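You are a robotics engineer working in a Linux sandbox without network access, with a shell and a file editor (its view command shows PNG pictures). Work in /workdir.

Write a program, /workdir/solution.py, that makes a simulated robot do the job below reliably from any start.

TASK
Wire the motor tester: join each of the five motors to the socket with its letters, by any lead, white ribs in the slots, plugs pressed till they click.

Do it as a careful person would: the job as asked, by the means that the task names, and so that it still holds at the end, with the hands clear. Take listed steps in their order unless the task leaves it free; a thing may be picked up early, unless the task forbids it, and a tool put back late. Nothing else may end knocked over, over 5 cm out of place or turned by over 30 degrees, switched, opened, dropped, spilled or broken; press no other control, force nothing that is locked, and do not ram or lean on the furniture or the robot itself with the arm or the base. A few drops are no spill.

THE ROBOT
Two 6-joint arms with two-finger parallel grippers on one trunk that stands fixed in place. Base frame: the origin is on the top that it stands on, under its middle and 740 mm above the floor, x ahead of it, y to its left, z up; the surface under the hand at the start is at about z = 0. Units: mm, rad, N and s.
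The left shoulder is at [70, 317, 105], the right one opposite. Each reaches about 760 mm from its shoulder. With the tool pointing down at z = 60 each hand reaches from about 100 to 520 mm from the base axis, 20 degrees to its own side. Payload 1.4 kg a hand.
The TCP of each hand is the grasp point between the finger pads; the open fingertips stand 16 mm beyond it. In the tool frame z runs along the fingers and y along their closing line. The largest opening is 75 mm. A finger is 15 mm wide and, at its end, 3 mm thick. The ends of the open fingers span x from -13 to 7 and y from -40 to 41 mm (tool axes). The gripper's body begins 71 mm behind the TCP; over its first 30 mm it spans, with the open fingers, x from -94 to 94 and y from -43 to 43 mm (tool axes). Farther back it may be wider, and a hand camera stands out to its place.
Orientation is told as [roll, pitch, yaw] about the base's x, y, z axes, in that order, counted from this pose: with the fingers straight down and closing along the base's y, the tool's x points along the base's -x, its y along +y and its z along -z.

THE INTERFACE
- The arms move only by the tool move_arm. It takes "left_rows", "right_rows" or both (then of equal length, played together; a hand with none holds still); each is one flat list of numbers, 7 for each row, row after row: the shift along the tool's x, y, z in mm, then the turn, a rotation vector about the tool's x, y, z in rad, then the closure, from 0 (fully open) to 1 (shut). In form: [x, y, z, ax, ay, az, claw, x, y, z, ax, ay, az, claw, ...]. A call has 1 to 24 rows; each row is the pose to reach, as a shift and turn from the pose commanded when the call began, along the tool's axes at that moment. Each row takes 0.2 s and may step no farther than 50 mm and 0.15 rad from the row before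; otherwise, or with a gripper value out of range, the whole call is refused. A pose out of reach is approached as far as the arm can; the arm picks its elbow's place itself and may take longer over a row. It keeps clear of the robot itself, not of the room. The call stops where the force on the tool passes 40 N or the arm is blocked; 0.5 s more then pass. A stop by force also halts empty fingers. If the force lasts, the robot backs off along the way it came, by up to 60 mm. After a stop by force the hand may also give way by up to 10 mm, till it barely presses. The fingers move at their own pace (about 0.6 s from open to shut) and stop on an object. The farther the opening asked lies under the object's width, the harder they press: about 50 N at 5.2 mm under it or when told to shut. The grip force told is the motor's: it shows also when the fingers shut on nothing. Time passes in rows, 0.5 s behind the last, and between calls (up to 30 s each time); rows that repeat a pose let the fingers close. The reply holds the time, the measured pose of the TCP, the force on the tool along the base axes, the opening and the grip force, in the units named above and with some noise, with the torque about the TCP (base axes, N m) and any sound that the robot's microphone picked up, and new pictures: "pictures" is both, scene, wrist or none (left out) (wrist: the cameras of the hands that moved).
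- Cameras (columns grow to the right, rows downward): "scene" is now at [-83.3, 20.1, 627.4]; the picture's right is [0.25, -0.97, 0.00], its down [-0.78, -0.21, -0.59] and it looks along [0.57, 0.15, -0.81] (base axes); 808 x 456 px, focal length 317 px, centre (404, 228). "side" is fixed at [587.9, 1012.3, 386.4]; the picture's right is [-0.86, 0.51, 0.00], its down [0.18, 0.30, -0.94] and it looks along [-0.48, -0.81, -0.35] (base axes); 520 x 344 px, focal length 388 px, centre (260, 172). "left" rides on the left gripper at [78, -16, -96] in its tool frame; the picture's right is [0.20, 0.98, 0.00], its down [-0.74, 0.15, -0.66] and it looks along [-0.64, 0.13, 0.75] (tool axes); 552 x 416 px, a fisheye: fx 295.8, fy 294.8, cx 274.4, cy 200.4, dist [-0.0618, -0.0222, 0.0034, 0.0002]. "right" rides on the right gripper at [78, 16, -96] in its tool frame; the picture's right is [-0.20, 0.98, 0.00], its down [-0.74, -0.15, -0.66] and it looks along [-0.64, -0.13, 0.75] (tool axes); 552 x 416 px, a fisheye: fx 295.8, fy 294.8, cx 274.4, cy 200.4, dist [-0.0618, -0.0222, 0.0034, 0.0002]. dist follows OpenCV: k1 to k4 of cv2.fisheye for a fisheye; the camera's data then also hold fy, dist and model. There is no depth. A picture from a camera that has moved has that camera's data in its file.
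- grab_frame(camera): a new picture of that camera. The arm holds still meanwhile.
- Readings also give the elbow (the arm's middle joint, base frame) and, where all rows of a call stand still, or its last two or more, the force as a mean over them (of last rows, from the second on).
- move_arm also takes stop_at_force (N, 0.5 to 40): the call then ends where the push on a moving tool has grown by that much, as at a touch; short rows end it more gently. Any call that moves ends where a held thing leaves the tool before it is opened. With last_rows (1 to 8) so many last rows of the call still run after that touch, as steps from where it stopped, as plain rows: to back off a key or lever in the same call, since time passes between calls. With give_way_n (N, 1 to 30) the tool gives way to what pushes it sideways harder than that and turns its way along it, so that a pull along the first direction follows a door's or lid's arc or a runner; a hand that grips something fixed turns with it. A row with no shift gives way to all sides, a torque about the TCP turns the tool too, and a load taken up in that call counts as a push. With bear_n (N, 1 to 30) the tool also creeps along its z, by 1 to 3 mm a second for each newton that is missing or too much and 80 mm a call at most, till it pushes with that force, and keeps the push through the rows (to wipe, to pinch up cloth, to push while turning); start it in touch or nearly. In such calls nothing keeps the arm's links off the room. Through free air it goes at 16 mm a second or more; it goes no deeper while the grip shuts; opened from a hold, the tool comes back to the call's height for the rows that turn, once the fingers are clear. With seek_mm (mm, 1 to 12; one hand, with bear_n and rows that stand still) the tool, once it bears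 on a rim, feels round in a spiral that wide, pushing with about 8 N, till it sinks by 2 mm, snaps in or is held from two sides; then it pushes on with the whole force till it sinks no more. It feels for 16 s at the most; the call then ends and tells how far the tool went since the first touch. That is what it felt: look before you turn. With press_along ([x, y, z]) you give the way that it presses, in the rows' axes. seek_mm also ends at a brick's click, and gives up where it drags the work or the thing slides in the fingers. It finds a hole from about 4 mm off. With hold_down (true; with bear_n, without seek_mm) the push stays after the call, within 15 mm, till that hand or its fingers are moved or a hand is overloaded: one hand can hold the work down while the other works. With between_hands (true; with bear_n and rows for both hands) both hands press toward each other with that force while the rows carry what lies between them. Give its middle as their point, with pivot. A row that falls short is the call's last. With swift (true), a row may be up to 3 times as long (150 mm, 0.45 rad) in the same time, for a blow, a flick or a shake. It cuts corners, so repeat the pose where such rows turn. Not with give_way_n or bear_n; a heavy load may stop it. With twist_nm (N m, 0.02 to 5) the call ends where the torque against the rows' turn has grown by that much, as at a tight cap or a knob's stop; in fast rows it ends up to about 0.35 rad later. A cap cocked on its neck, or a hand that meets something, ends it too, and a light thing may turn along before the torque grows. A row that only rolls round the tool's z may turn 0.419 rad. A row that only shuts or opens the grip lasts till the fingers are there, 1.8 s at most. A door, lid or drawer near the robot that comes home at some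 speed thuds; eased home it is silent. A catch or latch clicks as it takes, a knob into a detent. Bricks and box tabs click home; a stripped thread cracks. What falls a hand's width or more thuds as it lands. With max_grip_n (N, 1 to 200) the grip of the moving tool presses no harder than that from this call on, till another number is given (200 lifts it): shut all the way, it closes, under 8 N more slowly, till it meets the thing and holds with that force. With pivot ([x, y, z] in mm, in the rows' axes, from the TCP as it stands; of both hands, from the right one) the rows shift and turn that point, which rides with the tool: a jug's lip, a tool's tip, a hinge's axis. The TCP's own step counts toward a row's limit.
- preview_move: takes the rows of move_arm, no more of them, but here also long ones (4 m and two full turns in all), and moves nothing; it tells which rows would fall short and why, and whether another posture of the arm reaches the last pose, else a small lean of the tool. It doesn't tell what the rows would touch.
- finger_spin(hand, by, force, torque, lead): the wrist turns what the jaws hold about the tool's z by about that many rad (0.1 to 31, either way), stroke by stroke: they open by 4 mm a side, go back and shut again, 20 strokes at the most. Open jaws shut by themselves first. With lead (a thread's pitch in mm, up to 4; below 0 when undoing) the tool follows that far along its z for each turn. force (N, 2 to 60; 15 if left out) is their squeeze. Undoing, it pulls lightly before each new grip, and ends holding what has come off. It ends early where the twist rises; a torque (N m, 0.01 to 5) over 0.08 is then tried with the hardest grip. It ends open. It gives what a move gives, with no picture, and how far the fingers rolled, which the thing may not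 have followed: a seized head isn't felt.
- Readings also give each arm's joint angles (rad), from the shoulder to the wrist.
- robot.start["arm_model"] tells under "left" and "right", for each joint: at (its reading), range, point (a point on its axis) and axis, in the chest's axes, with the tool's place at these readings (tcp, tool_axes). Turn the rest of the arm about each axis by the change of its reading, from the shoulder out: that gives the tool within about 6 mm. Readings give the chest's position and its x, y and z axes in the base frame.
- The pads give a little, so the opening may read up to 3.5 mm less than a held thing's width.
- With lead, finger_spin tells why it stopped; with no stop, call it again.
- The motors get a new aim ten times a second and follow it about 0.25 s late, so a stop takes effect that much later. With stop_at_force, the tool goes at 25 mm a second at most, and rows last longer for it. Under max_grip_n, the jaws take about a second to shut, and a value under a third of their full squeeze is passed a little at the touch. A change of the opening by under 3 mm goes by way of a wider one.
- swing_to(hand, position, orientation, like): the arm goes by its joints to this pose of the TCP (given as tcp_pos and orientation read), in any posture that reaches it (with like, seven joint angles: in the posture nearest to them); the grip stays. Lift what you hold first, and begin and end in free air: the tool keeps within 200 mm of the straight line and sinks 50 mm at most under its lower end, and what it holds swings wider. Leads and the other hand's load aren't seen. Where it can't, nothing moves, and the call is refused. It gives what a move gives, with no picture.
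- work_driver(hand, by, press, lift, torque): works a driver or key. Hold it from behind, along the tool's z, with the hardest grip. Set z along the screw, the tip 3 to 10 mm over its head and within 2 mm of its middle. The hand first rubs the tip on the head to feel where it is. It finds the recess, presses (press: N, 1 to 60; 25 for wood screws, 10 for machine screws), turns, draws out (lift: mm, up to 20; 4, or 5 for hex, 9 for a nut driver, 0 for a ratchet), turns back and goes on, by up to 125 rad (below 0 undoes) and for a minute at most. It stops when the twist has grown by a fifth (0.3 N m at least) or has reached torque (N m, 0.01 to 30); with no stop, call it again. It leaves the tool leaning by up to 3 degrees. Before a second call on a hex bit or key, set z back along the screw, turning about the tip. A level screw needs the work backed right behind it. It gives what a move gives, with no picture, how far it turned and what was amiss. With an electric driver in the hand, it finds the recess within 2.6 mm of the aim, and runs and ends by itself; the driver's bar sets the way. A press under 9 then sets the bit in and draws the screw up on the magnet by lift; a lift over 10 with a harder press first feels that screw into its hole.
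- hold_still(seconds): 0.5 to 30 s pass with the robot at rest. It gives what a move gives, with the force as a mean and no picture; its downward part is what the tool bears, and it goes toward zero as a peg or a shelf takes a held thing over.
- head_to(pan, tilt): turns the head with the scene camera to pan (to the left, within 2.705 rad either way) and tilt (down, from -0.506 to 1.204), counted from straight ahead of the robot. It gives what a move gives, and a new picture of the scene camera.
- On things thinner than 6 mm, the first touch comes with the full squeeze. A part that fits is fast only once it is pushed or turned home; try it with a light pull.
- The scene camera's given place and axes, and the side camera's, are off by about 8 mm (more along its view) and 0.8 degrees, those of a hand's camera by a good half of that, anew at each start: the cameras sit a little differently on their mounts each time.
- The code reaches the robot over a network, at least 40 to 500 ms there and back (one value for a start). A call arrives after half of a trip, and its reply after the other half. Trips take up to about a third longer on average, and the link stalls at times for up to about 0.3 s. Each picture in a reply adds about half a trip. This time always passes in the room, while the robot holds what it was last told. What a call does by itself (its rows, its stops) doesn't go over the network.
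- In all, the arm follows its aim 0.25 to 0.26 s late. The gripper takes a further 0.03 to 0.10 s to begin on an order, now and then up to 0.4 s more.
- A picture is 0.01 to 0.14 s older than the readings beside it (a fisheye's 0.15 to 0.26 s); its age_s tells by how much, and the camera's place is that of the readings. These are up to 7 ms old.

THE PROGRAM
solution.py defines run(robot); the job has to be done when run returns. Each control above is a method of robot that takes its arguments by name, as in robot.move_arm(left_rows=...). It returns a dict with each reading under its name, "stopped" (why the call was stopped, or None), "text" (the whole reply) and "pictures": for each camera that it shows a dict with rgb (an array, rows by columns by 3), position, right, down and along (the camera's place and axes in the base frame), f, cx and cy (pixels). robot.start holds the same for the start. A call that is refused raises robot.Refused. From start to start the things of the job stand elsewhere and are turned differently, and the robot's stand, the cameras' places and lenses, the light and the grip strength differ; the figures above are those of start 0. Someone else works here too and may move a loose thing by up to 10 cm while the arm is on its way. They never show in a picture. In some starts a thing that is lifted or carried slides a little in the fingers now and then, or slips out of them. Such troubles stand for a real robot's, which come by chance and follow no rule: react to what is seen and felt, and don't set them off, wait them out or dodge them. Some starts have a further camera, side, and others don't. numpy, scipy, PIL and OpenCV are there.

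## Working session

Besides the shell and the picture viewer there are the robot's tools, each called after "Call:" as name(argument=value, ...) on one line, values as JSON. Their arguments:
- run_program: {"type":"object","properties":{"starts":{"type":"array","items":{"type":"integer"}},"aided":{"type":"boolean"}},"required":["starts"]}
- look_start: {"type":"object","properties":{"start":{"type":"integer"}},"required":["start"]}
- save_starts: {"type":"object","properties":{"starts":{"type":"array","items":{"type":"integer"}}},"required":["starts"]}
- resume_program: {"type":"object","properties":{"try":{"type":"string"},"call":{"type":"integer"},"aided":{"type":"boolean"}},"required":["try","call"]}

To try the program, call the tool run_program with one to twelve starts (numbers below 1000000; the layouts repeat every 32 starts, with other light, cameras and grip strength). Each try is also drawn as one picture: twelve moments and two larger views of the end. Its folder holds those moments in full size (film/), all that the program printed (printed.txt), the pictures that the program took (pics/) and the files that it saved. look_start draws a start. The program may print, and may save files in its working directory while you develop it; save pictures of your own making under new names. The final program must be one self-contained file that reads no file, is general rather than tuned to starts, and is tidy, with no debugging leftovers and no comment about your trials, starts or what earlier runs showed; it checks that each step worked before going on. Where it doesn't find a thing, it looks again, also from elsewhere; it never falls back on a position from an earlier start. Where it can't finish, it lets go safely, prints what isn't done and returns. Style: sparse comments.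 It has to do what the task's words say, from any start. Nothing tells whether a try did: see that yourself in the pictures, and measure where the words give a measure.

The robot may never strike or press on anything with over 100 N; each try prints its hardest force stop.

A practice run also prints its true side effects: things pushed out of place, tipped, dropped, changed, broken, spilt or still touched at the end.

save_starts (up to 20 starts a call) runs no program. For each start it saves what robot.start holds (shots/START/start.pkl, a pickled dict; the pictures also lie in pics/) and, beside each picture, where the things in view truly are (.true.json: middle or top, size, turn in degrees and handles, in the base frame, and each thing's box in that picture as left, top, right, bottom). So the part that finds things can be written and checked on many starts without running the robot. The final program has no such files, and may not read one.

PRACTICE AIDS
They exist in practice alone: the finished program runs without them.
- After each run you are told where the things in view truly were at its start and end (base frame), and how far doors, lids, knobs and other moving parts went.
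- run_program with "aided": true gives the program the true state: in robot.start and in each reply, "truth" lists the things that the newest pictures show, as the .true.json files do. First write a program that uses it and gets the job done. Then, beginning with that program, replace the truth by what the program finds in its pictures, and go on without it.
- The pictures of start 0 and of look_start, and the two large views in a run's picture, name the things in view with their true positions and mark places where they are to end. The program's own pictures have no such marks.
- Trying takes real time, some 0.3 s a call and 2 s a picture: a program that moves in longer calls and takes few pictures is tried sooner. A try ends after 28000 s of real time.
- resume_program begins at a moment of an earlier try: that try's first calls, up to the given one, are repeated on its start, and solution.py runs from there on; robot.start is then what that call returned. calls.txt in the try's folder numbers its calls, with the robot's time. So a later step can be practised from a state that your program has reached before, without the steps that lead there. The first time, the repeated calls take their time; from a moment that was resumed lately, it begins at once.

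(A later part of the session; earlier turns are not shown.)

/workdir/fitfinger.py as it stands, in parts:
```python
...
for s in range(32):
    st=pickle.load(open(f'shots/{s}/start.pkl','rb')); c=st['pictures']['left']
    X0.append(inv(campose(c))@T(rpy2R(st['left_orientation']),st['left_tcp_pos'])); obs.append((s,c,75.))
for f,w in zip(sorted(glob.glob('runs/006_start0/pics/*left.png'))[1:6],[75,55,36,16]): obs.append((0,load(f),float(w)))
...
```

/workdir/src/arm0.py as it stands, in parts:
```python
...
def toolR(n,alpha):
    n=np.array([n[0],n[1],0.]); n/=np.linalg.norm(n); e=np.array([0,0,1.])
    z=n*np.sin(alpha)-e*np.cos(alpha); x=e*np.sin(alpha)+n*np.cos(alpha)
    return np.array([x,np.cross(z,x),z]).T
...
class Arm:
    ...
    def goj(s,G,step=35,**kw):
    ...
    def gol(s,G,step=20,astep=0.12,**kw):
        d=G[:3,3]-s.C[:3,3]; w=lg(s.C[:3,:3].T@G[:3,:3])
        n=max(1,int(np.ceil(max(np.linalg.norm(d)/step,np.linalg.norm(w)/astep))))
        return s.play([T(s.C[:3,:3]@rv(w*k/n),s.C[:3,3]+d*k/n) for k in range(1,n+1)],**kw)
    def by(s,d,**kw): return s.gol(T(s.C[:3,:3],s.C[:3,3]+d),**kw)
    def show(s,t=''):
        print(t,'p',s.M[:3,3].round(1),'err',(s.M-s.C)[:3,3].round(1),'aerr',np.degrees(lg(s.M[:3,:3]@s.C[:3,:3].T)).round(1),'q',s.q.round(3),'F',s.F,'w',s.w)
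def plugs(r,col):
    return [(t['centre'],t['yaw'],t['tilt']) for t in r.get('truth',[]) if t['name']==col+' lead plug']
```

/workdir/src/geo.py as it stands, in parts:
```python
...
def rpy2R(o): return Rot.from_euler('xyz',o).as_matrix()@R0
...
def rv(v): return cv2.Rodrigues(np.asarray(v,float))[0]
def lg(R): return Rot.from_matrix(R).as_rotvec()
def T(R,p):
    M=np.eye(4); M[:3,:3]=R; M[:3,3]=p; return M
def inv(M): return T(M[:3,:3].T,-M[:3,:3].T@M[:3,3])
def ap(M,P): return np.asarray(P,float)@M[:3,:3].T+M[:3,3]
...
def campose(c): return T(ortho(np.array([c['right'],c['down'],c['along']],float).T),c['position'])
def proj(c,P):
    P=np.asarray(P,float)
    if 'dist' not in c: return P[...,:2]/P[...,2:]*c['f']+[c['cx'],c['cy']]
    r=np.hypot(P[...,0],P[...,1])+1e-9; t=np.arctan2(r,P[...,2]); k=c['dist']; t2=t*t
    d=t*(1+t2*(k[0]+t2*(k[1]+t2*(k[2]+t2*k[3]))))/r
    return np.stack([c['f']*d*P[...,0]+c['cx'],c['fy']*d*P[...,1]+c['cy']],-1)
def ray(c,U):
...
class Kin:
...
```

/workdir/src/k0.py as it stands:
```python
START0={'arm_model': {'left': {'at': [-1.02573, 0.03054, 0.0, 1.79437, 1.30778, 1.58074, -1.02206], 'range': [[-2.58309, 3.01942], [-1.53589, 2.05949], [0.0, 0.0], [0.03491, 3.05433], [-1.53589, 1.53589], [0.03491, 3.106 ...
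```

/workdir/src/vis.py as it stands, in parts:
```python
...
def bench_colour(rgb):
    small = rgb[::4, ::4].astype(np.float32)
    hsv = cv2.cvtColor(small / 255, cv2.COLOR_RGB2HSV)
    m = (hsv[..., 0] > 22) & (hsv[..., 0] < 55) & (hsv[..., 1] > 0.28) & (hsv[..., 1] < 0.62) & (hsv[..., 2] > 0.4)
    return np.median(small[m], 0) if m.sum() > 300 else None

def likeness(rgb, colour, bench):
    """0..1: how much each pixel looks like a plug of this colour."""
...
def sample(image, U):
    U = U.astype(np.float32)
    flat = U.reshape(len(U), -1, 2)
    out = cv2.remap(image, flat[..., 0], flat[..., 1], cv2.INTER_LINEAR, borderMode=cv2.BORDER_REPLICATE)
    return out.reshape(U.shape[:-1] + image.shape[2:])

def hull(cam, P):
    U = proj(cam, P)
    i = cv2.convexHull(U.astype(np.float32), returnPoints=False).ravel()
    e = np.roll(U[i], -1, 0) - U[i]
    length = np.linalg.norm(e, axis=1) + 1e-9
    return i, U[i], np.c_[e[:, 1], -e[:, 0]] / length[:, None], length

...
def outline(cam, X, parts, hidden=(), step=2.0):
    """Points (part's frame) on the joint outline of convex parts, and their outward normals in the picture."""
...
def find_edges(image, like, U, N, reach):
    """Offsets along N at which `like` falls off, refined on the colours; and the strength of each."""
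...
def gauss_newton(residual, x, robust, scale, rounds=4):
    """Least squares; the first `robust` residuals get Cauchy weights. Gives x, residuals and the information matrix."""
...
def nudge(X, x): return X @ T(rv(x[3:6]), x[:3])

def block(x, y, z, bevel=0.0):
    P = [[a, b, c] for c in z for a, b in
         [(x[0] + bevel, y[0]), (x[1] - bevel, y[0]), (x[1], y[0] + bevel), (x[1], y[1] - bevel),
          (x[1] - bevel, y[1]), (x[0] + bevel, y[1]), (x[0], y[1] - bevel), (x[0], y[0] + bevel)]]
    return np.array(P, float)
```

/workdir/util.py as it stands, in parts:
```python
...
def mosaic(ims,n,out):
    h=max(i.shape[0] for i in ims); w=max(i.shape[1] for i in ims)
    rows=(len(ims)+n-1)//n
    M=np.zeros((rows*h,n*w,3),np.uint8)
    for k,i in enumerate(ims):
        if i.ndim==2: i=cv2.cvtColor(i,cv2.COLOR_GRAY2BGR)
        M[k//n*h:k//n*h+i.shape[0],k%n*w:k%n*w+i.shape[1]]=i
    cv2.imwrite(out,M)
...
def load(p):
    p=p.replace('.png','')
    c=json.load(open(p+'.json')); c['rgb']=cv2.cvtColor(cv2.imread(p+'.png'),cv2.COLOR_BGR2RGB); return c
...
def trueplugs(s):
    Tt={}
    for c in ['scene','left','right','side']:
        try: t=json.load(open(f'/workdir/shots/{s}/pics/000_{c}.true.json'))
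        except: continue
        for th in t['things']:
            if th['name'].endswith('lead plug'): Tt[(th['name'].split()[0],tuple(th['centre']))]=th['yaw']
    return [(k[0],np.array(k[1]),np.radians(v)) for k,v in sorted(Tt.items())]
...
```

View /workdir/v/a.png

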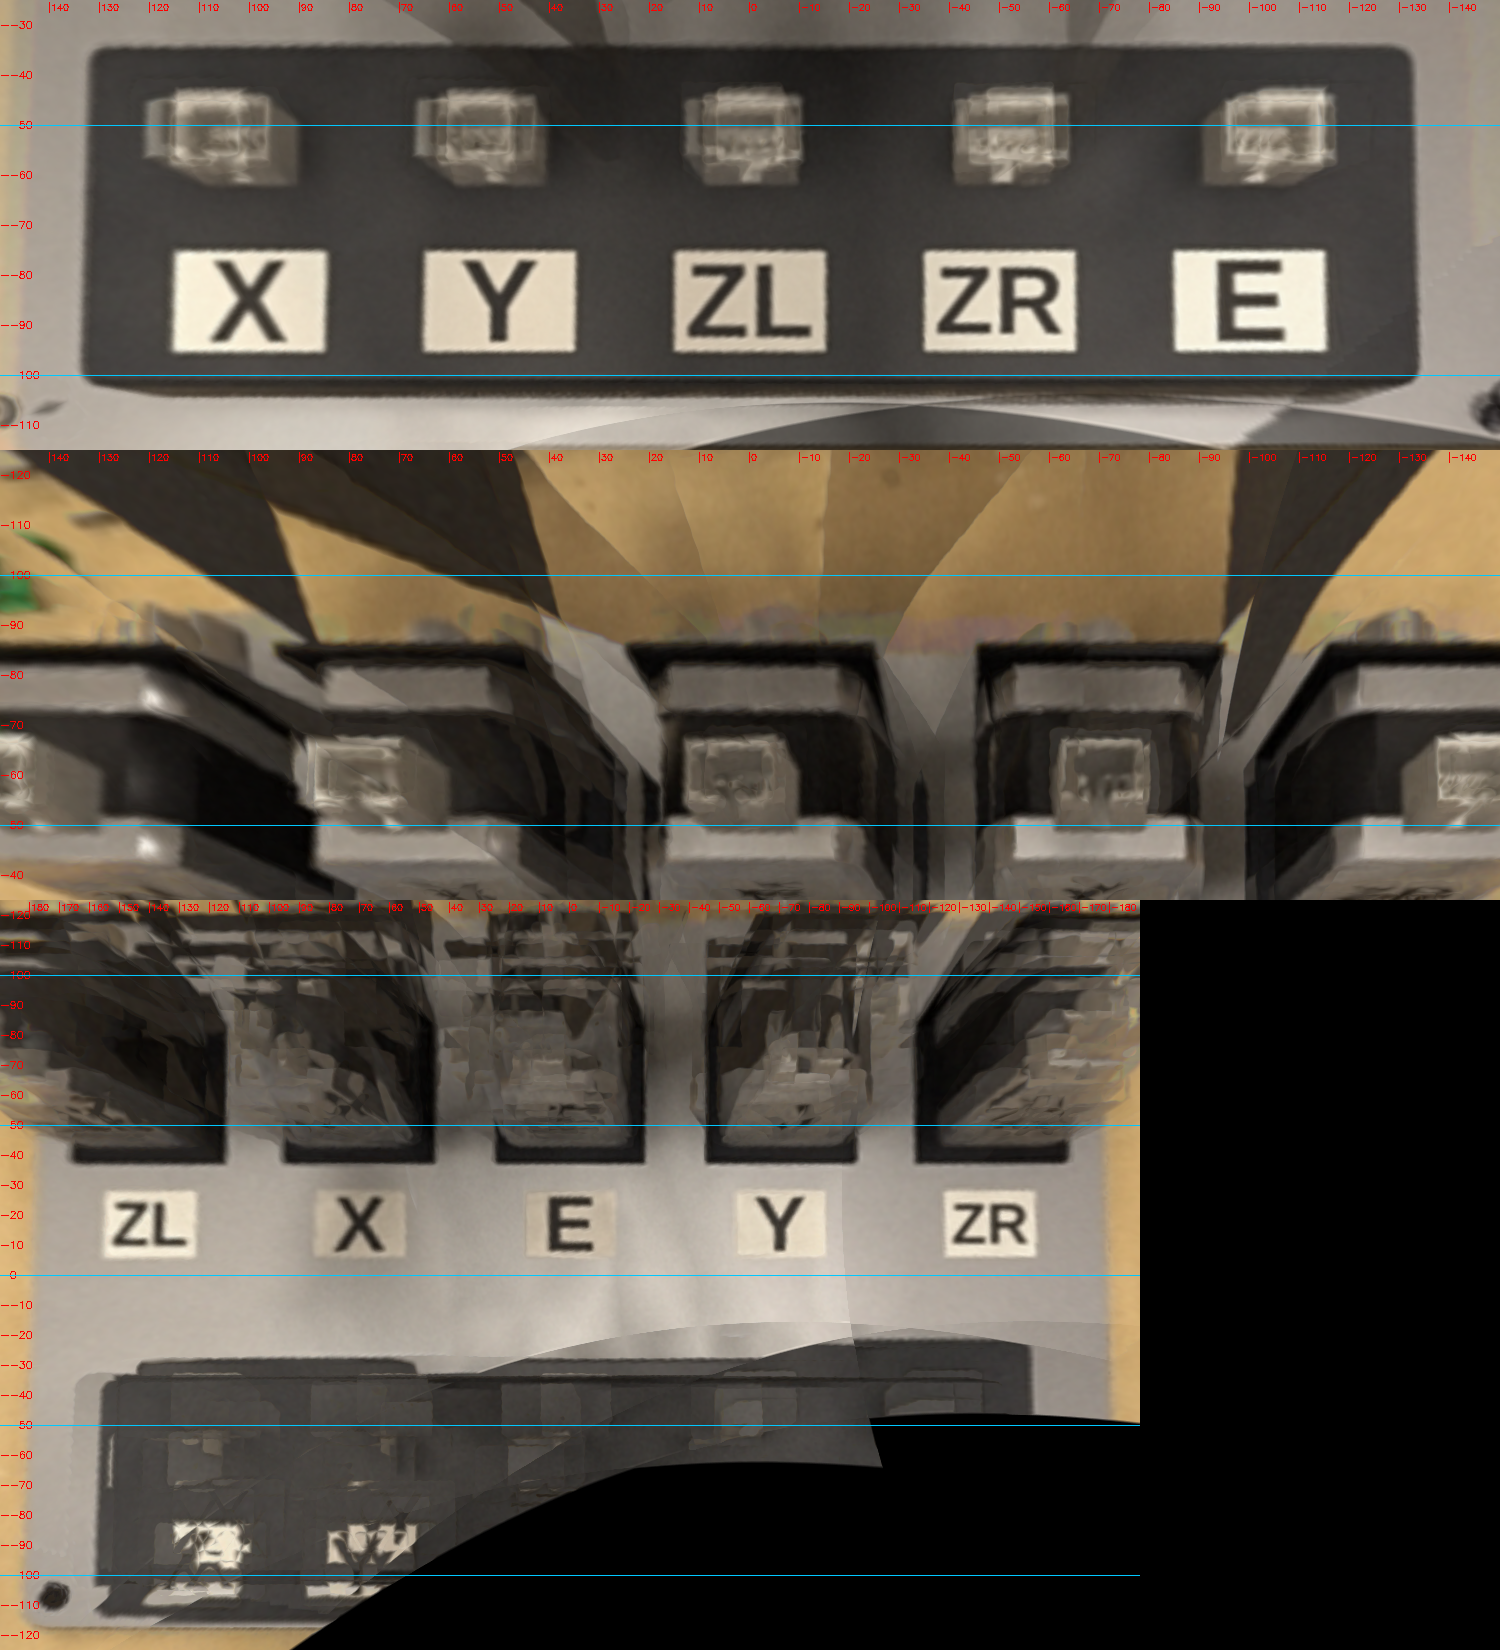

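```bash
cd /workdir
cat > src/board.py <<'E'
# ---------------------------------------------------------------- the tester
GLYPHS = {
    'X': (0.92, [[(0, 0), (.23, 0), (.92, 1), (.69, 1)], [(0, 1), (.23, 1), (.92, 0), (.69, 0)]]),
    'Y': (0.92, [[(0, 1), (.23, 1), (.46, .58), (.69, 1), (.92, 1), (.56, .42), (.56, 0), (.36, 0), (.36, .42)]]),
    'E': (0.80, [[(0, 0), (.8, 0), (.8, .165), (.2, .165), (.2, .425), (.74, .425), (.74, .585), (.2, .585),
                  (.2, .835), (.78, .835), (.78, 1), (0, 1)]]),
    'Z': (0.82, [[(0, 0), (.82, 0), (.82, .165), (.24, .165), (.78, .85), (.78, 1), (.04, 1), (.04, .835),
                  (.54, .835), (0, .15)]]),
    'L': (0.76, [[(0, 0), (.76, 0), (.76, .165), (.2, .165), (.2, 1), (0, 1)]]),
    'R': (0.92, [[(0, 0), (.2, 0), (.2, .38), (.45, .38), (.68, 0), (.92, 0), (.65, .42), (.8, .52), (.86, .7),
                  (.8, .88), (.68, .97), (.5, 1), (0, 1), (0, .84), (.52, .84), (.62, .79), (.65, .69), (.62, .59),
                  (.52, .54), (.2, .54), (.2, .84), (0, .84)]])}
MOTOR_NAMES = ('ZL', 'X', 'E', 'Y', 'ZR')
BOX_NAMES = ('X', 'Y', 'ZL', 'ZR', 'E')
SOCKETS = {('motor', k): np.array([55.5, 70.0 * (2 - k), 59.5]) for k in range(5)}
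SOCKETS.update({('box', k): np.array([-55.0, 50.0 * (2 - k), 41.8]) for k in range(5)})
FLAT = np.array([[0, -1.0, 0], [-1.0, 0, 0]])
UPRIGHT = np.array([[0, -1.0, 0], [0, 0, -1.0]])
PX = 2

def stencil(width, height, shapes):
    """Grey picture, PX pixels to the mm, of (polygon in mm, grey) shapes."""
    W, H = round(width * PX), round(height * PX)
    im = np.zeros((H * 8, W * 8), np.uint8)
    for polygon, grey in shapes:
        cv2.fillPoly(im, [np.int32(np.round(np.array(polygon) * [8 * PX, -8 * PX] + [W * 4 - 0.5, H * 4 - 0.5]))], grey)
    return cv2.GaussianBlur(cv2.resize(im, (W, H), interpolation=cv2.INTER_AREA).astype(np.float32), (0, 0), 0.8)

def oblong(w, h, y=0.0): return [(-w / 2, y - h / 2), (w / 2, y - h / 2), (w / 2, y + h / 2), (-w / 2, y + h / 2)]

def label(text, w, h, size, ground, margin):
    shapes = [(oblong(99, 99), ground), (oblong(w, h), 230)]
    x = -(sum(GLYPHS[c][0] + 0.13 for c in text) - 0.13) / 2
    for c in text:
        shapes += [((np.array(p) + [x, -0.5]) * size, 40) for p in GLYPHS[c][1]]
        x += GLYPHS[c][0] + 0.13
    return stencil(w + 2 * margin, h + 2 * margin, shapes)

def plate_label(text): return label(text, 30, 22, {'ZL': 14.7, 'ZR': 13.3}.get(text, 17.5), 180, 1.5)

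def box_label(text): return label(text, 30.4, 20.2, {'ZL': 14.6, 'ZR': 13.3}.get(text, 16.1), 60, 2.5)

RIM = stencil(21, 16, [(oblong(99, 99), 70), (oblong(18.6, 13.6), 220), (oblong(14, 9.4), 130), (oblong(4, 3, -5.4), 140)])

def landmarks(motor_names, box_names):
    """(place, axes, stencil, least score, weight) of everything on the tester that is tracked."""
    marks = [(np.array([17.0, 70 * (2 - k), 4.0]), FLAT, plate_label(n), 0.66, 1.0) for k, n in enumerate(motor_names)]
    marks += [(np.array([-85.2, 50 * (2 - k), 31.1]), FLAT, box_label(n), 0.66, 1.0) for k, n in enumerate(box_names)]
    marks += [(np.array([42.3, 70 * (2 - k), 27.0]), UPRIGHT,
               label(n, 30, 23, {'ZL': 14.7, 'ZR': 13.3}.get(n, 19), 230, 0), 0.66, 0.5) for k, n in enumerate(motor_names)]
    return marks + [(p, FLAT, RIM, 0.6, 0.5) for p in SOCKETS.values()]

def unwarp(cam, image, X, centre, axes, W, H, px=PX):
    a, b = (np.arange(W) - (W - 1) / 2) / px, (np.arange(H) - (H - 1) / 2) / px
    U = proj(cam, ap(X, centre + a[None, :, None] * axes[0] + b[:, None, None] * axes[1])).astype(np.float32)
    return cv2.remap(image, U[..., 0], U[..., 1], cv2.INTER_LINEAR)

def match_mark(cam, grey, X, mark, reach):
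    """Score and pixel of the best match within `reach` mm of where the pose X puts the mark."""
    centre, axes, t = mark[:3]
    P = ap(X, centre)
    u, slant = proj(cam, P), -(X[:3, :3] @ np.cross(axes[1], axes[0])) @ P / np.linalg.norm(P)
    if slant < 0.15 or P[2] < 20 or not (-reach < u[0] < grey.shape[1] + reach and -reach < u[1] < grey.shape[0] + reach):
        return 0.0, None
    k = int(reach * PX)
    seen = unwarp(cam, grey, X, centre, axes, t.shape[1] + 2 * k, t.shape[0] + 2 * k)
    size = np.linalg.norm(proj(cam, ap(X, centre + axes)) - u, axis=1)
    blur = np.clip(0.7 * PX / size - 0.5, 0.01, 5)
    r = cv2.matchTemplate(seen + 0.01, cv2.GaussianBlur(t, (0, 0), blur[0], sigmaY=blur[1]), cv2.TM_CCOEFF_NORMED)
    _, score, _, (x, y) = cv2.minMaxLoc(np.nan_to_num(r))
    if not (0 < x < 2 * k and 0 < y < 2 * k):
        return 0.0, None
    dx = (r[y, x - 1] - r[y, x + 1]) / (2 * (r[y, x - 1] + r[y, x + 1] - 2 * score) - 1e-9)
    dy = (r[y - 1, x] - r[y + 1, x]) / (2 * (r[y - 1, x] + r[y + 1, x] - 2 * score) - 1e-9)
    return score, proj(cam, ap(X, centre + np.array([x + dx - k, y + dy - k]) / PX @ axes))

def track_board(cam, X, marks, reach, loose=(6.0, 0.03)):
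    """Pose of the tester in the camera's frame, its information matrix and the marks used; None if it isn't seen."""
    grey = cv2.cvtColor(cam['rgb'], cv2.COLOR_RGB2GRAY).astype(np.float32)
    start = X
    moved = lambda x, X: T(rv(x[3:]), x[:3]) @ X
    for r in ([reach] if reach > 5 else []) + [4, 2]:
        found = [(m, match_mark(cam, grey, X, m, r)) for m in (marks[:10] if r > 9 else marks)]
        found = [(m[0], u, m[4] * min(1, (s - m[3]) / 0.15 + 0.3)) for m, (s, u) in found if s > m[3]]
        if len(found) < 3:
            return None
        P, U, W = (np.array(v) for v in zip(*found))
        if r > 5:
            D = U - proj(cam, ap(X, P))
            near = np.linalg.norm(D[:, None] - D, axis=-1) < 4 + 0.35 * r
            keep = near[np.argmax(near @ W)]
            P, U, W = P[keep], U[keep], W[keep]
        def residual(x):
            Y = moved(x, X)
            D = Y @ inv(start)
            return np.r_[((proj(cam, ap(Y, P)) - U) * W[:, None]).ravel() / 0.2, D[:3, 3] / loose[0], lg(D[:3, :3]) / loose[1]]
        x = np.zeros(6)
        for scale in (30, 6, 2):
            x, res, H = gauss_newton(residual, x, 2 * len(P), scale, 2)
        X = moved(x, X)
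    good = np.linalg.norm(res[:-6].reshape(-1, 2), axis=1) * 0.2 / W < 1.0
    return (X, H, P[good]) if good.sum() >= 4 else None

# ---------------------------------------------------------------- plugs and fingers
PLUG = [block((-6.3, 6.3), (-8.05, 8.05), (-16, 6), 1.25), block((-4.1, 4.1), (-6.9, 6.9), (6, 16), 0.4),
        block((0, 5.7), (-1.6, 1.6), (6, 16))]
RIB = np.array([[6.35, y, z] for y in (-1.83, 1.83) for z in (-14.75, 5.2)])

def finger(width, side, sections=((16, -4.6, 2.76), (-2, -20.8, 5.9))):
    return np.array([[x, side * (width / 2 + y), z] for z, back, thick in sections for x in (6.55, back) for y in (0.1, thick)])

def finger_hulls(cam, X, width):
    return [hull(cam, ap(X, finger(width, side, sections))) for side in (-1, 1)
            for sections in (((16, -4.6, 2.76), (-2, -20.8, 5.9)), ((-2, -20.8, 5.9), (-55, -55, 26)))]

def fit_fingers(cam, rgb, X, width):
    """Pose of the tool in the camera's frame from the outlines of the fingertips, and the share of them found."""
    image, bench = rgb.astype(np.float32), bench_colour(rgb)
    dark = np.clip((0.5 - image[..., 0] / bench[0]) / 0.15 + 0.5, 0, 1).astype(np.float32)
    def edge_points(X, side):
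        P, N = outline(cam, X, [finger(width, side)], step=1.5)
        return P[P[:, 2] > -1.9], N[P[:, 2] > -1.9]
    shifts = np.stack(np.meshgrid(np.arange(-28, 29.0), np.arange(-28, 29.0)), -1).reshape(-1, 1, 2)
    tips, seen = np.array([[6.5, side * (width / 2 + 1), 14] for side in (-1, 1)]), []
    for side, tip in zip((-1, 1), tips):
        P, N = edge_points(X, side)
        U = proj(cam, ap(X, P))
        score = (sample(dark, U - 1.5 * N + shifts) - sample(dark, U + 2 * N + shifts)).mean(1)
        seen.append(proj(cam, ap(X, tip)) + shifts[score.argmax(), 0])
    pose = lambda x: T(rv(x[3:]), np.zeros(3)) @ X @ T(np.eye(3), x[:3])
    prior = lambda x: x * [0.05, 0.05, 0.05, 60, 60, 60]
    x = gauss_newton(lambda x: np.r_[(proj(cam, ap(pose(x), tips)) - seen).ravel(), prior(x) * 3], np.zeros(6), 0, 1)[0]
    for reach in (4, 2, 2):
        P, N = (np.concatenate(v) for v in zip(*[edge_points(pose(x), side) for side in (-1, 1)]))
        U = proj(cam, ap(pose(x), P))
        at, strength = find_edges(image, dark, U, N, reach)
        k = strength > 0.5
        E = (U + at[:, None] * N)[k]
        x, r, _ = gauss_newton(lambda x: np.r_[((proj(cam, ap(pose(x), P[k])) - E) * N[k]).sum(1), prior(x)], x, k.sum(), 0.5)
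    return pose(x), (np.abs(r[:-6]) < 0.6).sum() / len(P)

def fit_plug(cam, image, like, pose, x, prior, hidden=(), reaches=(5, 3, 2, 2)):
    """Fit the plug's outline; pose(x) is its pose in the camera's frame. Gives x, the share of edges found and x's information."""
    H, share = None, 0.0
    for reach in reaches:
        X = pose(x)
        P, N = outline(cam, X, PLUG, hidden)
        if len(P) < 10:
            return x, 0.0, None
        U = proj(cam, ap(X, P))
        at, strength = find_edges(image, like, U, N, reach)
        if -X[:3, 0] @ X[:3, 3] > 0.3 * np.linalg.norm(X[:3, 3]):
            P2, N2 = outline(cam, X, [RIB], hidden)
            if len(P2):
                U2 = proj(cam, ap(X, P2))
                at2, strength2 = find_edges(image, 1 - like, U2, N2, min(reach, 3))
                P, N, U, at, strength = (np.concatenate(v) for v in ((P, P2), (N, N2), (U, U2), (at, at2), (strength, strength2)))
        k = strength > 0.35
        if k.sum() < 8:
            return x, 0.0, None
        E = (U + at[:, None] * N)[k]
        x, r, H = gauss_newton(lambda x: np.r_[((proj(cam, ap(pose(x), P[k])) - E) * N[k]).sum(1), prior(x)],
                               x, k.sum(), 0.25 * reach, 2)
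        share = (np.abs(r[:k.sum()]) < 0.8).sum() / len(P)
    return x, share, H
E
echo "exec(open('/workdir/src/board.py').read())" >> util.py
cat > t1.py <<'E'
from util import *
import time
cs,Cs=pickle.load(open('ba2.pkl','rb'))
marks=landmarks(MOTOR_NAMES,BOX_NAMES)
B=T(rv([0,0,-0.045]),[295,272,0])
rng=np.random.default_rng(0)
for c,C in zip(cs,Cs):
    X0=T(rv(rng.normal(0,.04,3)),rng.normal(0,5,3))@inv(campose(c))@B
    t=time.time(); r=track_board(c,X0,marks,28,(15,.08))
    if r is None: print(None); continue
    D=C@r[0]; print(len(r[2]),D[:3,3],np.degrees(lg(D[:3,:3])),round(time.time()-t,2))
for s in range(0,32,4):
    st=pickle.load(open(f'shots/{s}/start.pkl','rb')); c=st['pictures']['left']
    X0=inv(campose(c))@T(rpy2R(st['left_orientation']),st['left_tcp_pos'])
    X,sh=fit_fingers(c,c['rgb'],X0,75); print(s,(inv(X0)@X)[:3,3],sh)
    if s==0: open('src/k0.py','a').write('XCT0='+repr(X.tolist())+'\n')
E
python3 t1.py
```

```text
19 [-0.   -0.01  0.04] [-0.06  0.01 -0.03] 0.06
17 [-0.07  0.02  0.1 ] [-0.04  0.01 -0.02] 0.06
16 [-0.06 -0.04  0.07] [-0.01  0.03 -0.01] 0.06
19 [-0.03 -0.02  0.1 ] [-0.02 -0.02 -0.01] 0.06
16 [ 0.02 -0.03 -0.04] [-0.03 -0.04  0.01] 0.04
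17 [ 0.02 -0.04 -0.06] [0.   0.13 0.01] 0.05
18 [ 0.   -0.09  0.04] [0.04 0.09 0.01] 0.05
17 [-0.04 -0.09  0.08] [ 0.    0.02 -0.02] 0.06
13 [-0.05 -0.05  0.12] [ 0.04  0.   -0.  ] 0.06
18 [-0.03 -0.02 -0.02] [ 0.01  0.13 -0.02] 0.06
14 [ 0.05 -0.13 -0.12] [-0.04 -0.09 -0.  ] 0.05
0 [-2.26  0.9   4.67] 0.847457627118644
4 [-2.12 -4.75  4.5 ] 0.925
8 [-2.12  0.24 -0.38] 0.9672131147540983
12 [-1.44 -4.14  1.21] 0.9508196721311475
16 [ 2.63 -1.25  1.06] 0.976
20 [11.69  0.26 -8.45] 0.8823529411764706
24 [ 3.73 -4.85 -0.88] 0.9365079365079365
28 [-2.89 -3.58  2.94] 0.8983050847457628
```

```bash
cd /workdir; cat > src/exp0.py <<'E'
XCT=np.array(XCT0); B0=T(rv([0,0,-0.045]),[295,272,0]); MARKS=landmarks(MOTOR_NAMES,BOX_NAMES)
def lying(p,yaw):
    n=np.array([np.sin(yaw),-np.cos(yaw),0]); x=np.array([0,0,1.]); return T(np.array([x,np.cross(n,x),n]).T,p)
def inhand(x):
    R=rv([0,x[2],0])@rv([x[4],0,x[5]]) if len(x)>3 else rv([0,x[2],0])
    return T(R,np.array([x[0],x[3] if len(x)>3 else 0,x[1]])+10*R[:,2])
def see_plug(L,col,Pw):
    c=L.last['pictures']['left']; im=c['rgb'].astype(np.float32); lk=likeness(im,col,bench_colour(c['rgb'])).astype(np.float32)
    X=XCT@inv(L.M)@Pw
    n,lab,st,cen=cv2.connectedComponentsWithStats(cv2.morphologyEx((lk>.5).astype(np.uint8),cv2.MORPH_CLOSE,np.ones((7,7))))
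    k=min([i for i in range(1,n) if st[i,4]>150],key=lambda i:np.linalg.norm(cen[i]-proj(c,X[:3,3])))
    X[:3,3]=ray(c,cen[k])*np.linalg.norm(X[:3,3])
    x,sh,H=fit_plug(c,im,lk,lambda x:nudge(X,x),np.zeros(6),lambda x:x*[.02,.02,.02,2,30,30],finger_hulls(c,XCT,L.w))
    P=L.M@inv(XCT)@nudge(X,x); print('plug',P[:3,3],P[:3,2],P[:3,0],round(sh,2)); return P
def see_held(L,col,x0):
    c=L.last['pictures']['left']; im=c['rgb'].astype(np.float32); lk=likeness(im,col,np.array([190,155,100.])).astype(np.float32)
    best=None
    for ph in np.radians([0,15,30,45,60,75]):
        x=np.array([x0[0],x0[1],ph,0,0,0])
        x,sh,H=fit_plug(c,im,lk,lambda x:XCT@inhand(x),x,lambda x:(x-[x0[0],x0[1],ph,0,0,0])*[.15,.15,.5,1.5,20,20],finger_hulls(c,XCT,L.w),(7,4,3,2,2))
        if best is None or sh>best[0]: best=(sh,x)
    x=best[1]; print('held',x[[0,1,3]],np.degrees(x[[2,4,5]]),round(best[0],2),'w',L.w); return x
def see_board(L,B=B0,reach=20):
    c=L.last['pictures']['left']; r=track_board(c,XCT@inv(L.M)@B,MARKS,reach,(10,.05))
    if r is None: print('no board'); return B
    B=L.M@inv(XCT)@r[0]; print('board',B[:3,3],np.degrees(lg(B[:3,:3])),len(r[2])); return B
def grasp(L,col,Pw,al,force):
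    H=inhand([0.5,11,np.pi/2-al])
    up=lambda G,h:T(G[:3,:3],G[:3,3]+[0,0,h])
    L.goj(up(Pw@inv(H),40),claw=1-36/75,hold=2,pictures='wrist'); Pw=see_plug(L,col,Pw)
    L.gol(up(Pw@inv(H),14),hold=2,pictures='wrist'); Pw=see_plug(L,col,Pw); L.show()
    G=Pw@inv(H); e=(L.M-L.C)[:3,3]
    L.gol(T(G[:3,:3],G[:3,3]-e-[0,0,1]),step=6,hold=2,pictures='wrist'); L.show(); Pw=see_plug(L,col,Pw); print('rel',(inv(L.M)@Pw)[:3,3],H[:3,3])
    r=L.by([0,0,0],claw=1,hold=1,max_grip_n=force,pictures='wrist'); L.show(); print(r['left_finger_force'])
    x=see_held(L,col,[0.5,11])
    L.by([0,0,45],hold=2,pictures='wrist'); return see_held(L,col,x)
def wallpose(B,side,x,theta,a,depth=7,press=0,xw=-85):
    n=np.array([0,-side,0.]); e=np.array([0,0,1.]); c=np.array([xw,side*132.5,31-depth])+press*n
    piv=c-26*(n*np.cos(theta)-e*np.sin(theta))-5.5*(n*np.sin(theta)+e*np.cos(theta))
    R=toolR(n,-a); return B@T(R,piv-R@[x[0],0,x[1]])
E
cat > mk.sh <<'E'
#!/bin/bash
cd /workdir; cat src/geo.py src/vis.py src/board.py src/arm0.py src/k0.py src/exp0.py - > solution.py
E
chmod +x mk.sh; ./mk.sh <<'E'
def run(robot):
    L=Arm(robot,'left',Kin(START0,'left')); d=np.radians
    x=grasp(L,'blue',lying([278,503,6],0),d(20),6)
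    a=d(35); th=np.pi/2-x[2]+a
    G=wallpose(B0,1,x,th,a,-20,-10)
    L.goj(G,hold=2,pictures='both'); L.show(); B=see_board(L); x=see_held(L,'blue',x)
    robot.grab_frame(camera='side')
    L.gol(wallpose(B,1,x,th,a,10,-5),step=10,hold=2,pictures='wrist'); L.show(); B=see_board(L,B); x1=see_held(L,'blue',x)
    for t,aa,dp in [(th,35,10),(d(68),35,9),(d(80),35,8),(d(88),30,7),(d(90),20,7),(d(90),10,7)]:
        L.gol(wallpose(B,1,x,t,d(aa),dp,2),step=3,astep=0.05,hold=2,pictures='wrist'); L.show(); B=see_board(L,B); see_held(L,'blue',x)
        if aa==30: robot.grab_frame(camera='side')
    L.by([0,6,25],hold=2,pictures='both'); see_held(L,'blue',x); r=robot.grab_frame(camera='side'); print(plugs(r,'blue'))
E
```

```text
(no output)
```

Call:
run_program(starts=[0], aided=true)

```text
start 0: the program ran to its end; ended at 32 s after 17 calls; force stops 0; side effects: rig blue lead a is still touched; picture: runs/007_start0/film.png
truly, at the start (base frame, mm): red-plugged lead middle [182.0, 601.0, 3.0]; red lead plug middle [186.0, 494.0, 6.0], turned 14.0 degrees; red lead plug middle [229.0, 504.0, 6.0], turned 14.0 degrees; blue-plugged lead middle [299.0, 609.0, 3.0]; blue lead plug middle [278.0, 503.0, 6.0], turned 0.0 degrees; blue lead plug middle [322.0, 503.0, 6.0], turned 0.0 degrees; green-plugged lead middle [399.0, 597.0, 3.0]; green lead plug middle [386.0, 489.0, 6.0], turned 5.0 degrees; green lead plug middle [430.0, 493.0, 6.0], turned 5.0 degrees; yellow-plugged lead middle [126.0, 26.0, 3.0]; yellow lead plug middle [103.0, 132.0, 6.0], turned -179.0 degrees; yellow lead plug middle [147.0, 132.0, 6.0], turned -179.0 degrees; orange-plugged lead middle [343.0, -84.0, 3.0]; orange lead plug middle [336.0, 24.0, 6.0], turned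 172.0 degrees; orange lead plug middle [380.0, 18.0, 6.0], turned 172.0 degrees; ring gear middle [290.0, -265.0, 14.0], turned -90.0 degrees
truly, at the end (base frame, mm): red-plugged lead middle [182.0, 601.0, 3.0]; red lead plug middle [186.0, 494.0, 6.0], turned 14.0 degrees; red lead plug middle [229.0, 504.0, 6.0], turned 14.0 degrees; blue-plugged lead middle [213.0, 528.0, 49.0]; blue lead plug middle [215.0, 414.0, 71.0], turned 0.0 degrees; blue lead plug middle [321.0, 489.0, 7.0], turned 58.0 degrees; green-plugged lead middle [399.0, 597.0, 3.0]; green lead plug middle [386.0, 489.0, 6.0], turned 5.0 degrees; green lead plug middle [430.0, 493.0, 6.0], turned 5.0 degrees; yellow-plugged lead middle [126.0, 26.0, 3.0]; yellow lead plug middle [103.0, 132.0, 6.0], turned -179.0 degrees; yellow lead plug middle [147.0, 132.0, 6.0], turned -179.0 degrees; orange-plugged lead middle [343.0, -84.0, 3.0]; orange lead plug middle [336.0, 24.0, 6.0], turned 172.0 degrees; orange lead plug middle [380.0, 18.0, 6.0], turned 172.0 degrees; ring gear middle [290.0, -265.0, 14.0], turned -90.0 degrees
plug [277.73 490.92   8.17] [-0.04 -1.   -0.  ] [ 0.02 -0.    1.  ] 0.93
plug [277.66 492.58   6.98] [-0.04 -1.   -0.01] [ 0.03 -0.01  1.  ] 0.91
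 p [279.9 506.9  35.4] err [1.4 1.8 3. ] aerr [ 0.4 -0.8  0.2] q [-0.93  0.56  1.58  1.29  1.39  0.58] F [0.2 1.2 1.3] w 36.0
 p [278.1 506.9  22.6] err [0.9 2.  9.4] aerr [ 0.2 -1.   0.3] q [-0.93  0.57  1.61  1.25  1.4   0.58] F [1.  2.4 4.3] w 36.0
plug [277.25 493.48   6.48] [-0.04 -1.   -0.01] [ 0.05 -0.02  1.  ] 0.92
rel [ 7.35  0.1  19.66] [ 9.9   0.   14.42]
 p [276.9 506.8  22.4] err [-0.3  1.9  9.2] aerr [ 0.3 -0.5  0.2] q [-0.93  0.57  1.61  1.25  1.41  0.58] F [-0.2  2.3  5.3] w 15.8
5.0
held [-1.19 13.5   0.6 ] [60.87 -1.96 -2.5 ] 0.9 w 15.8
held [-2.33 16.26  0.91] [70.   -0.77 -1.88] 0.94 w 15.8
 p [217.5 426.2  82.1] err [ 0.6 -0.2  1. ] aerr [-0.7  0.2 -0.1] q [-0.42 -0.48  2.39  0.94  2.1   1.03] F [1.5 0.9 1.4] w 15.8
no board
held [-2.23 14.79  0.71] [53.38 -2.87 -1.8 ] 0.77 w 15.8
 p [217.5 422.2  52. ] err [ 0.8 -0.1  2. ] aerr [-0.5 -0.2 -0.3] q [-0.39 -0.47  2.51  0.82  2.11  1.05] F [0.  0.3 1.2] w 15.8
no board
held [-1.26 13.55  0.51] [46.11 -3.95 -1.43] 0.83 w 15.8
 p [219.9 416.   51.7] err [3.5 0.7 1.7] aerr [-0.3 -0.6 -0.3] q [-0.36 -0.47  2.51  0.83  2.12  1.09] F [-0.4  0.9  0.7] w 15.8
no board
held [-1.74 13.55  0.6 ] [50.19 -3.28 -2.4 ] 0.86 w 15.8
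 p [216.5 413.3  52.5] err [ 0.3  2.6 -2.4] aerr [ 0.1 -0.   0.1] q [-0.34 -0.48  2.51  0.86  2.13  1.12] F [ 0.4  2.  -2.4] w 15.8
no board
held [-3.41 14.97  0.76] [54.06 -2.86 -1.83] 0.87 w 15.8
 p [215.2 410.4  56.5] err [-0.7  4.6 -2. ] aerr [0.8 0.2 0.3] q [-0.31 -0.49  2.5   0.9   2.15  1.15] F [-1.   2.7 -2.5] w 15.8
no board
held [-3.27 18.13  1.07] [67.16 -0.63 -2.28] 0.87 w 15.8
 p [214.6 403.7  59.6] err [-1.2  0.4 -1.9] aerr [ 0.9 -0.   0.2] q [-0.35 -0.48  2.46  0.94  2.06  1.12] F [-0.7 -1.2 -2.1] w 15.8
no board
held [-2.95 17.22  0.92] [67.26 -0.19 -1.8 ] 0.93 w 15.8
 p [215.3 403.8  60.8] err [-0.6 -0.7 -2.3] aerr [0.  0.2 0.4] q [-0.52 -0.41  2.39  0.97  1.87  0.98] F [-1.5 -1.1 -1.5] w 15.8
no board
held [-2.32 16.08  0.77] [67.21 -0.26 -1.95] 0.95 w 15.8
 p [214.3 406.6  61.9] err [-1.7 -0.3 -2.3] aerr [0.1 0.2 0.3] q [-0.66 -0.3   2.31  1.02  1.71  0.86] F [-1.9 -1.4 -1.8] w 15.8
no board
held [-2.17 16.09  0.57] [67.33 -0.48 -0.23] 0.96 w 15.8
held [-2.29 16.66  0.82] [68.84 -0.04 -1.64] 0.92 w 15.8
[([215.0, 414.0, 71.0], 0.0, 59), ([321.0, 489.0, 7.0], 58.0, 82)]
```

```bash
cd /workdir; cat > show.py <<'E'
import sys,glob
from util import *
# show.py run pattern-list [scale] [ncol] [x0,y0,x1,y1]
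run=glob.glob(f'runs/{sys.argv[1]}*')[0]; fs=[]
for p in sys.argv[2].split(','): fs+=sorted(glob.glob(f'{run}/pics/{p}*.png'))
s=float(sys.argv[3]) if len(sys.argv)>3 else 1; n=int(sys.argv[4]) if len(sys.argv)>4 else 3
b=[int(v) for v in sys.argv[5].split(',')] if len(sys.argv)>5 else None
ims=[]
for f in fs:
    im=cv2.imread(f)
    if b and 'left' in f: im=im[b[1]:b[3],b[0]:b[2]]
    im=cv2.resize(im,None,fx=s,fy=s,interpolation=cv2.INTER_CUBIC if s>1 else cv2.INTER_AREA); cv2.putText(im,f.split('/')[-1][:-4],(3,14),0,.5,(0,0,255),1); ims.append(im)
mosaic(ims,n,'v/a.png')
E
ls runs/007_start0/pics | grep png | tr '\n' ' '; python3 show.py 007 '00[4-9]_left,01*_left,02*_left,0[12]*_side' 0.75 4
```

```text
000_left.png 000_right.png 000_scene.png 000_side.png 001_left.png 002_left.png 004_left.png 005_left.png 006_left.png 008_left.png 008_scene.png 009_side.png 010_left.png 011_left.png 012_left.png 014_left.png 015_left.png 016_side.png 017_left.png 019_left.png 020_left.png 020_scene.png 021_side.png 
```

View /workdir/v/a.png

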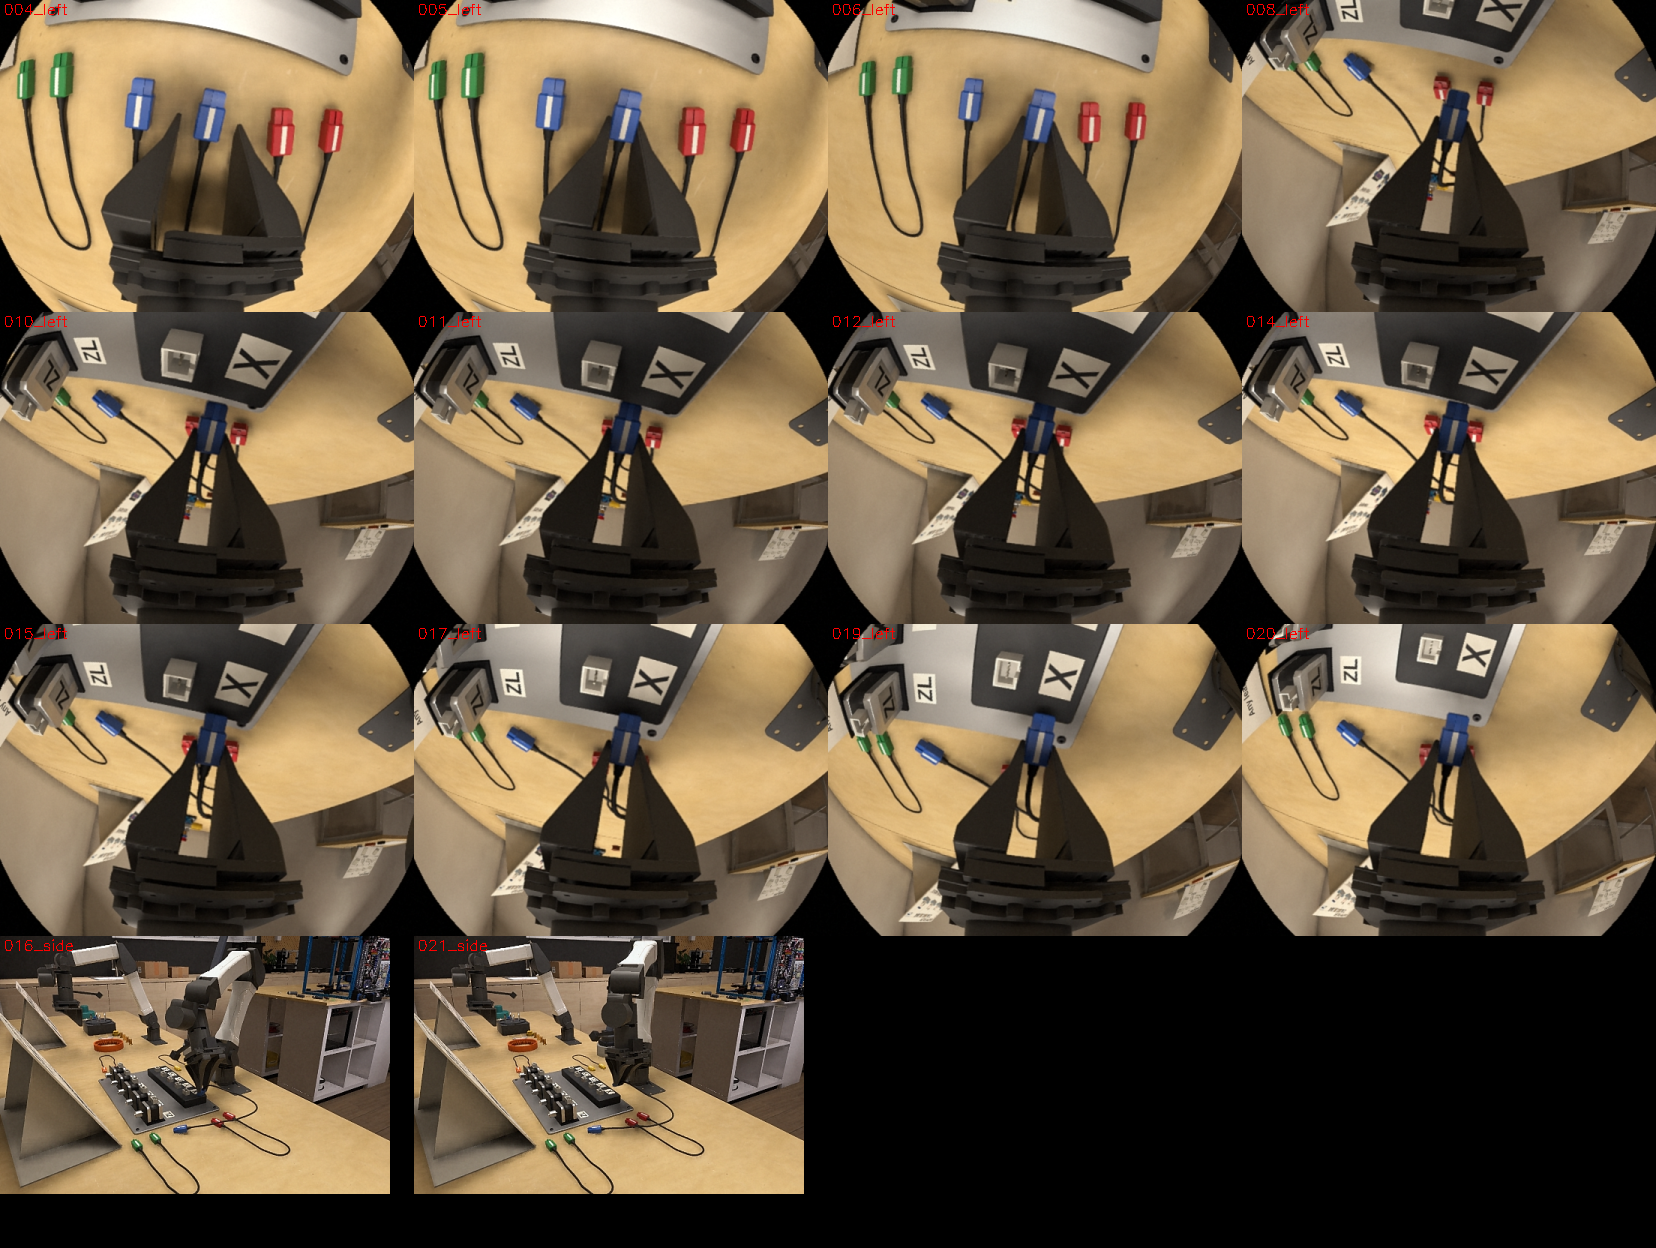

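```bash
cd /workdir; cat > t1.py <<'E'
from util import *
from scipy.optimize import least_squares
exec(open('src/k0.py').read()); XCT=np.array(XCT0)
cs,Cs=pickle.load(open('ba2.pkl','rb'))
def lying(p,yaw):
    n=np.array([np.sin(yaw),-np.cos(yaw),0]); x=np.array([0,0,1.]); return T(np.array([x,np.cross(n,x),n]).T,p)
B=T(rv([0,0,-0.045]),[295,272,0]); A=[];Bp=[]
for col,p,yaw in trueplugs(0):
    P0=inv(B)@lying(p,yaw); O=[]
    for c,C in zip(cs,Cs):
        X=inv(C)@P0; im=c['rgb'].astype(np.float32); L=likeness(im,col,bench_colour(c['rgb'])).astype(np.float32); u=proj(c,X[:3,3])
        n,lab,st,cen=cv2.connectedComponentsWithStats(cv2.morphologyEx((L>.5).astype(np.uint8),cv2.MORPH_CLOSE,np.ones((5,5))))
        area=cv2.contourArea(hull(c,ap(X,np.concatenate(PLUG)))[1].astype(np.float32))
        k=[i for i in range(1,n) if .7<st[i,4]/area<1.25 and np.linalg.norm(cen[i]-u)<20]
        if not k: continue
        k=min(k,key=lambda i:np.linalg.norm(cen[i]-u)); X[:3,3]=ray(c,cen[k])*np.linalg.norm(X[:3,3])
        x,sh,H=fit_plug(c,im,L,lambda x:nudge(X,x),np.zeros(6),lambda x:x*[.01,.01,.01,50,200,200])
        if sh>.75: O.append((c,C,nudge(X,x)[:3,3]))
    if len(O)<3: continue
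    r=least_squares(lambda q:np.concatenate([proj(c,ap(inv(C),q))-proj(c,v) for c,C,v in O]),P0[:3,3],loss='soft_l1',f_scale=.3)
    print(col,r.x,len(O),np.abs(r.fun).max().round(2),'ratio',np.array([np.linalg.norm(v)/np.linalg.norm(r.x-C[:3,3]) for c,C,v in O])*100-100)
    A.append(r.x[:2]); Bp.append(p[:2])
M,_=cv2.estimateAffinePartial2D(np.array(A),np.array(Bp),ransacReprojThreshold=5); print(M,np.hypot(*M[0,:2]),np.arctan2(M[1,0],M[0,0]))
E
python3 t1.py; python3 show.py 007 '004_left,005_left,006_left,008_left,015_left,019_left' 3 6 230,90,330,230
```

```text
blue [-20.14 232.77   5.35] 5 0.2 ratio [5.84 5.35 2.95 4.56 4.67]
green [131.67 222.95   1.  ] 4 0.54 ratio [ 2.08  2.27 -3.33  3.82]
orange [  38.79 -245.      3.11] 8 29.08 ratio [-1.35 -2.25 -2.08 -0.94 -0.34 -1.66 -2.83  5.31]
orange [  82.29 -251.23    1.88] 8 1.35 ratio [-1.98 -1.99 -2.32 -0.28 -0.39 -0.85 -2.75  0.67]
red [-111.45  223.03    8.58] 3 0.29 ratio [2.39 6.99 0.5 ]
red [-69.03 235.22   5.37] 3 0.06 ratio [3.5  1.99 2.69]
[[  1.     0.   297.71]
 [ -0.     1.   269.6 ]] 1.0017667614407597 -0.001283381362803909
```

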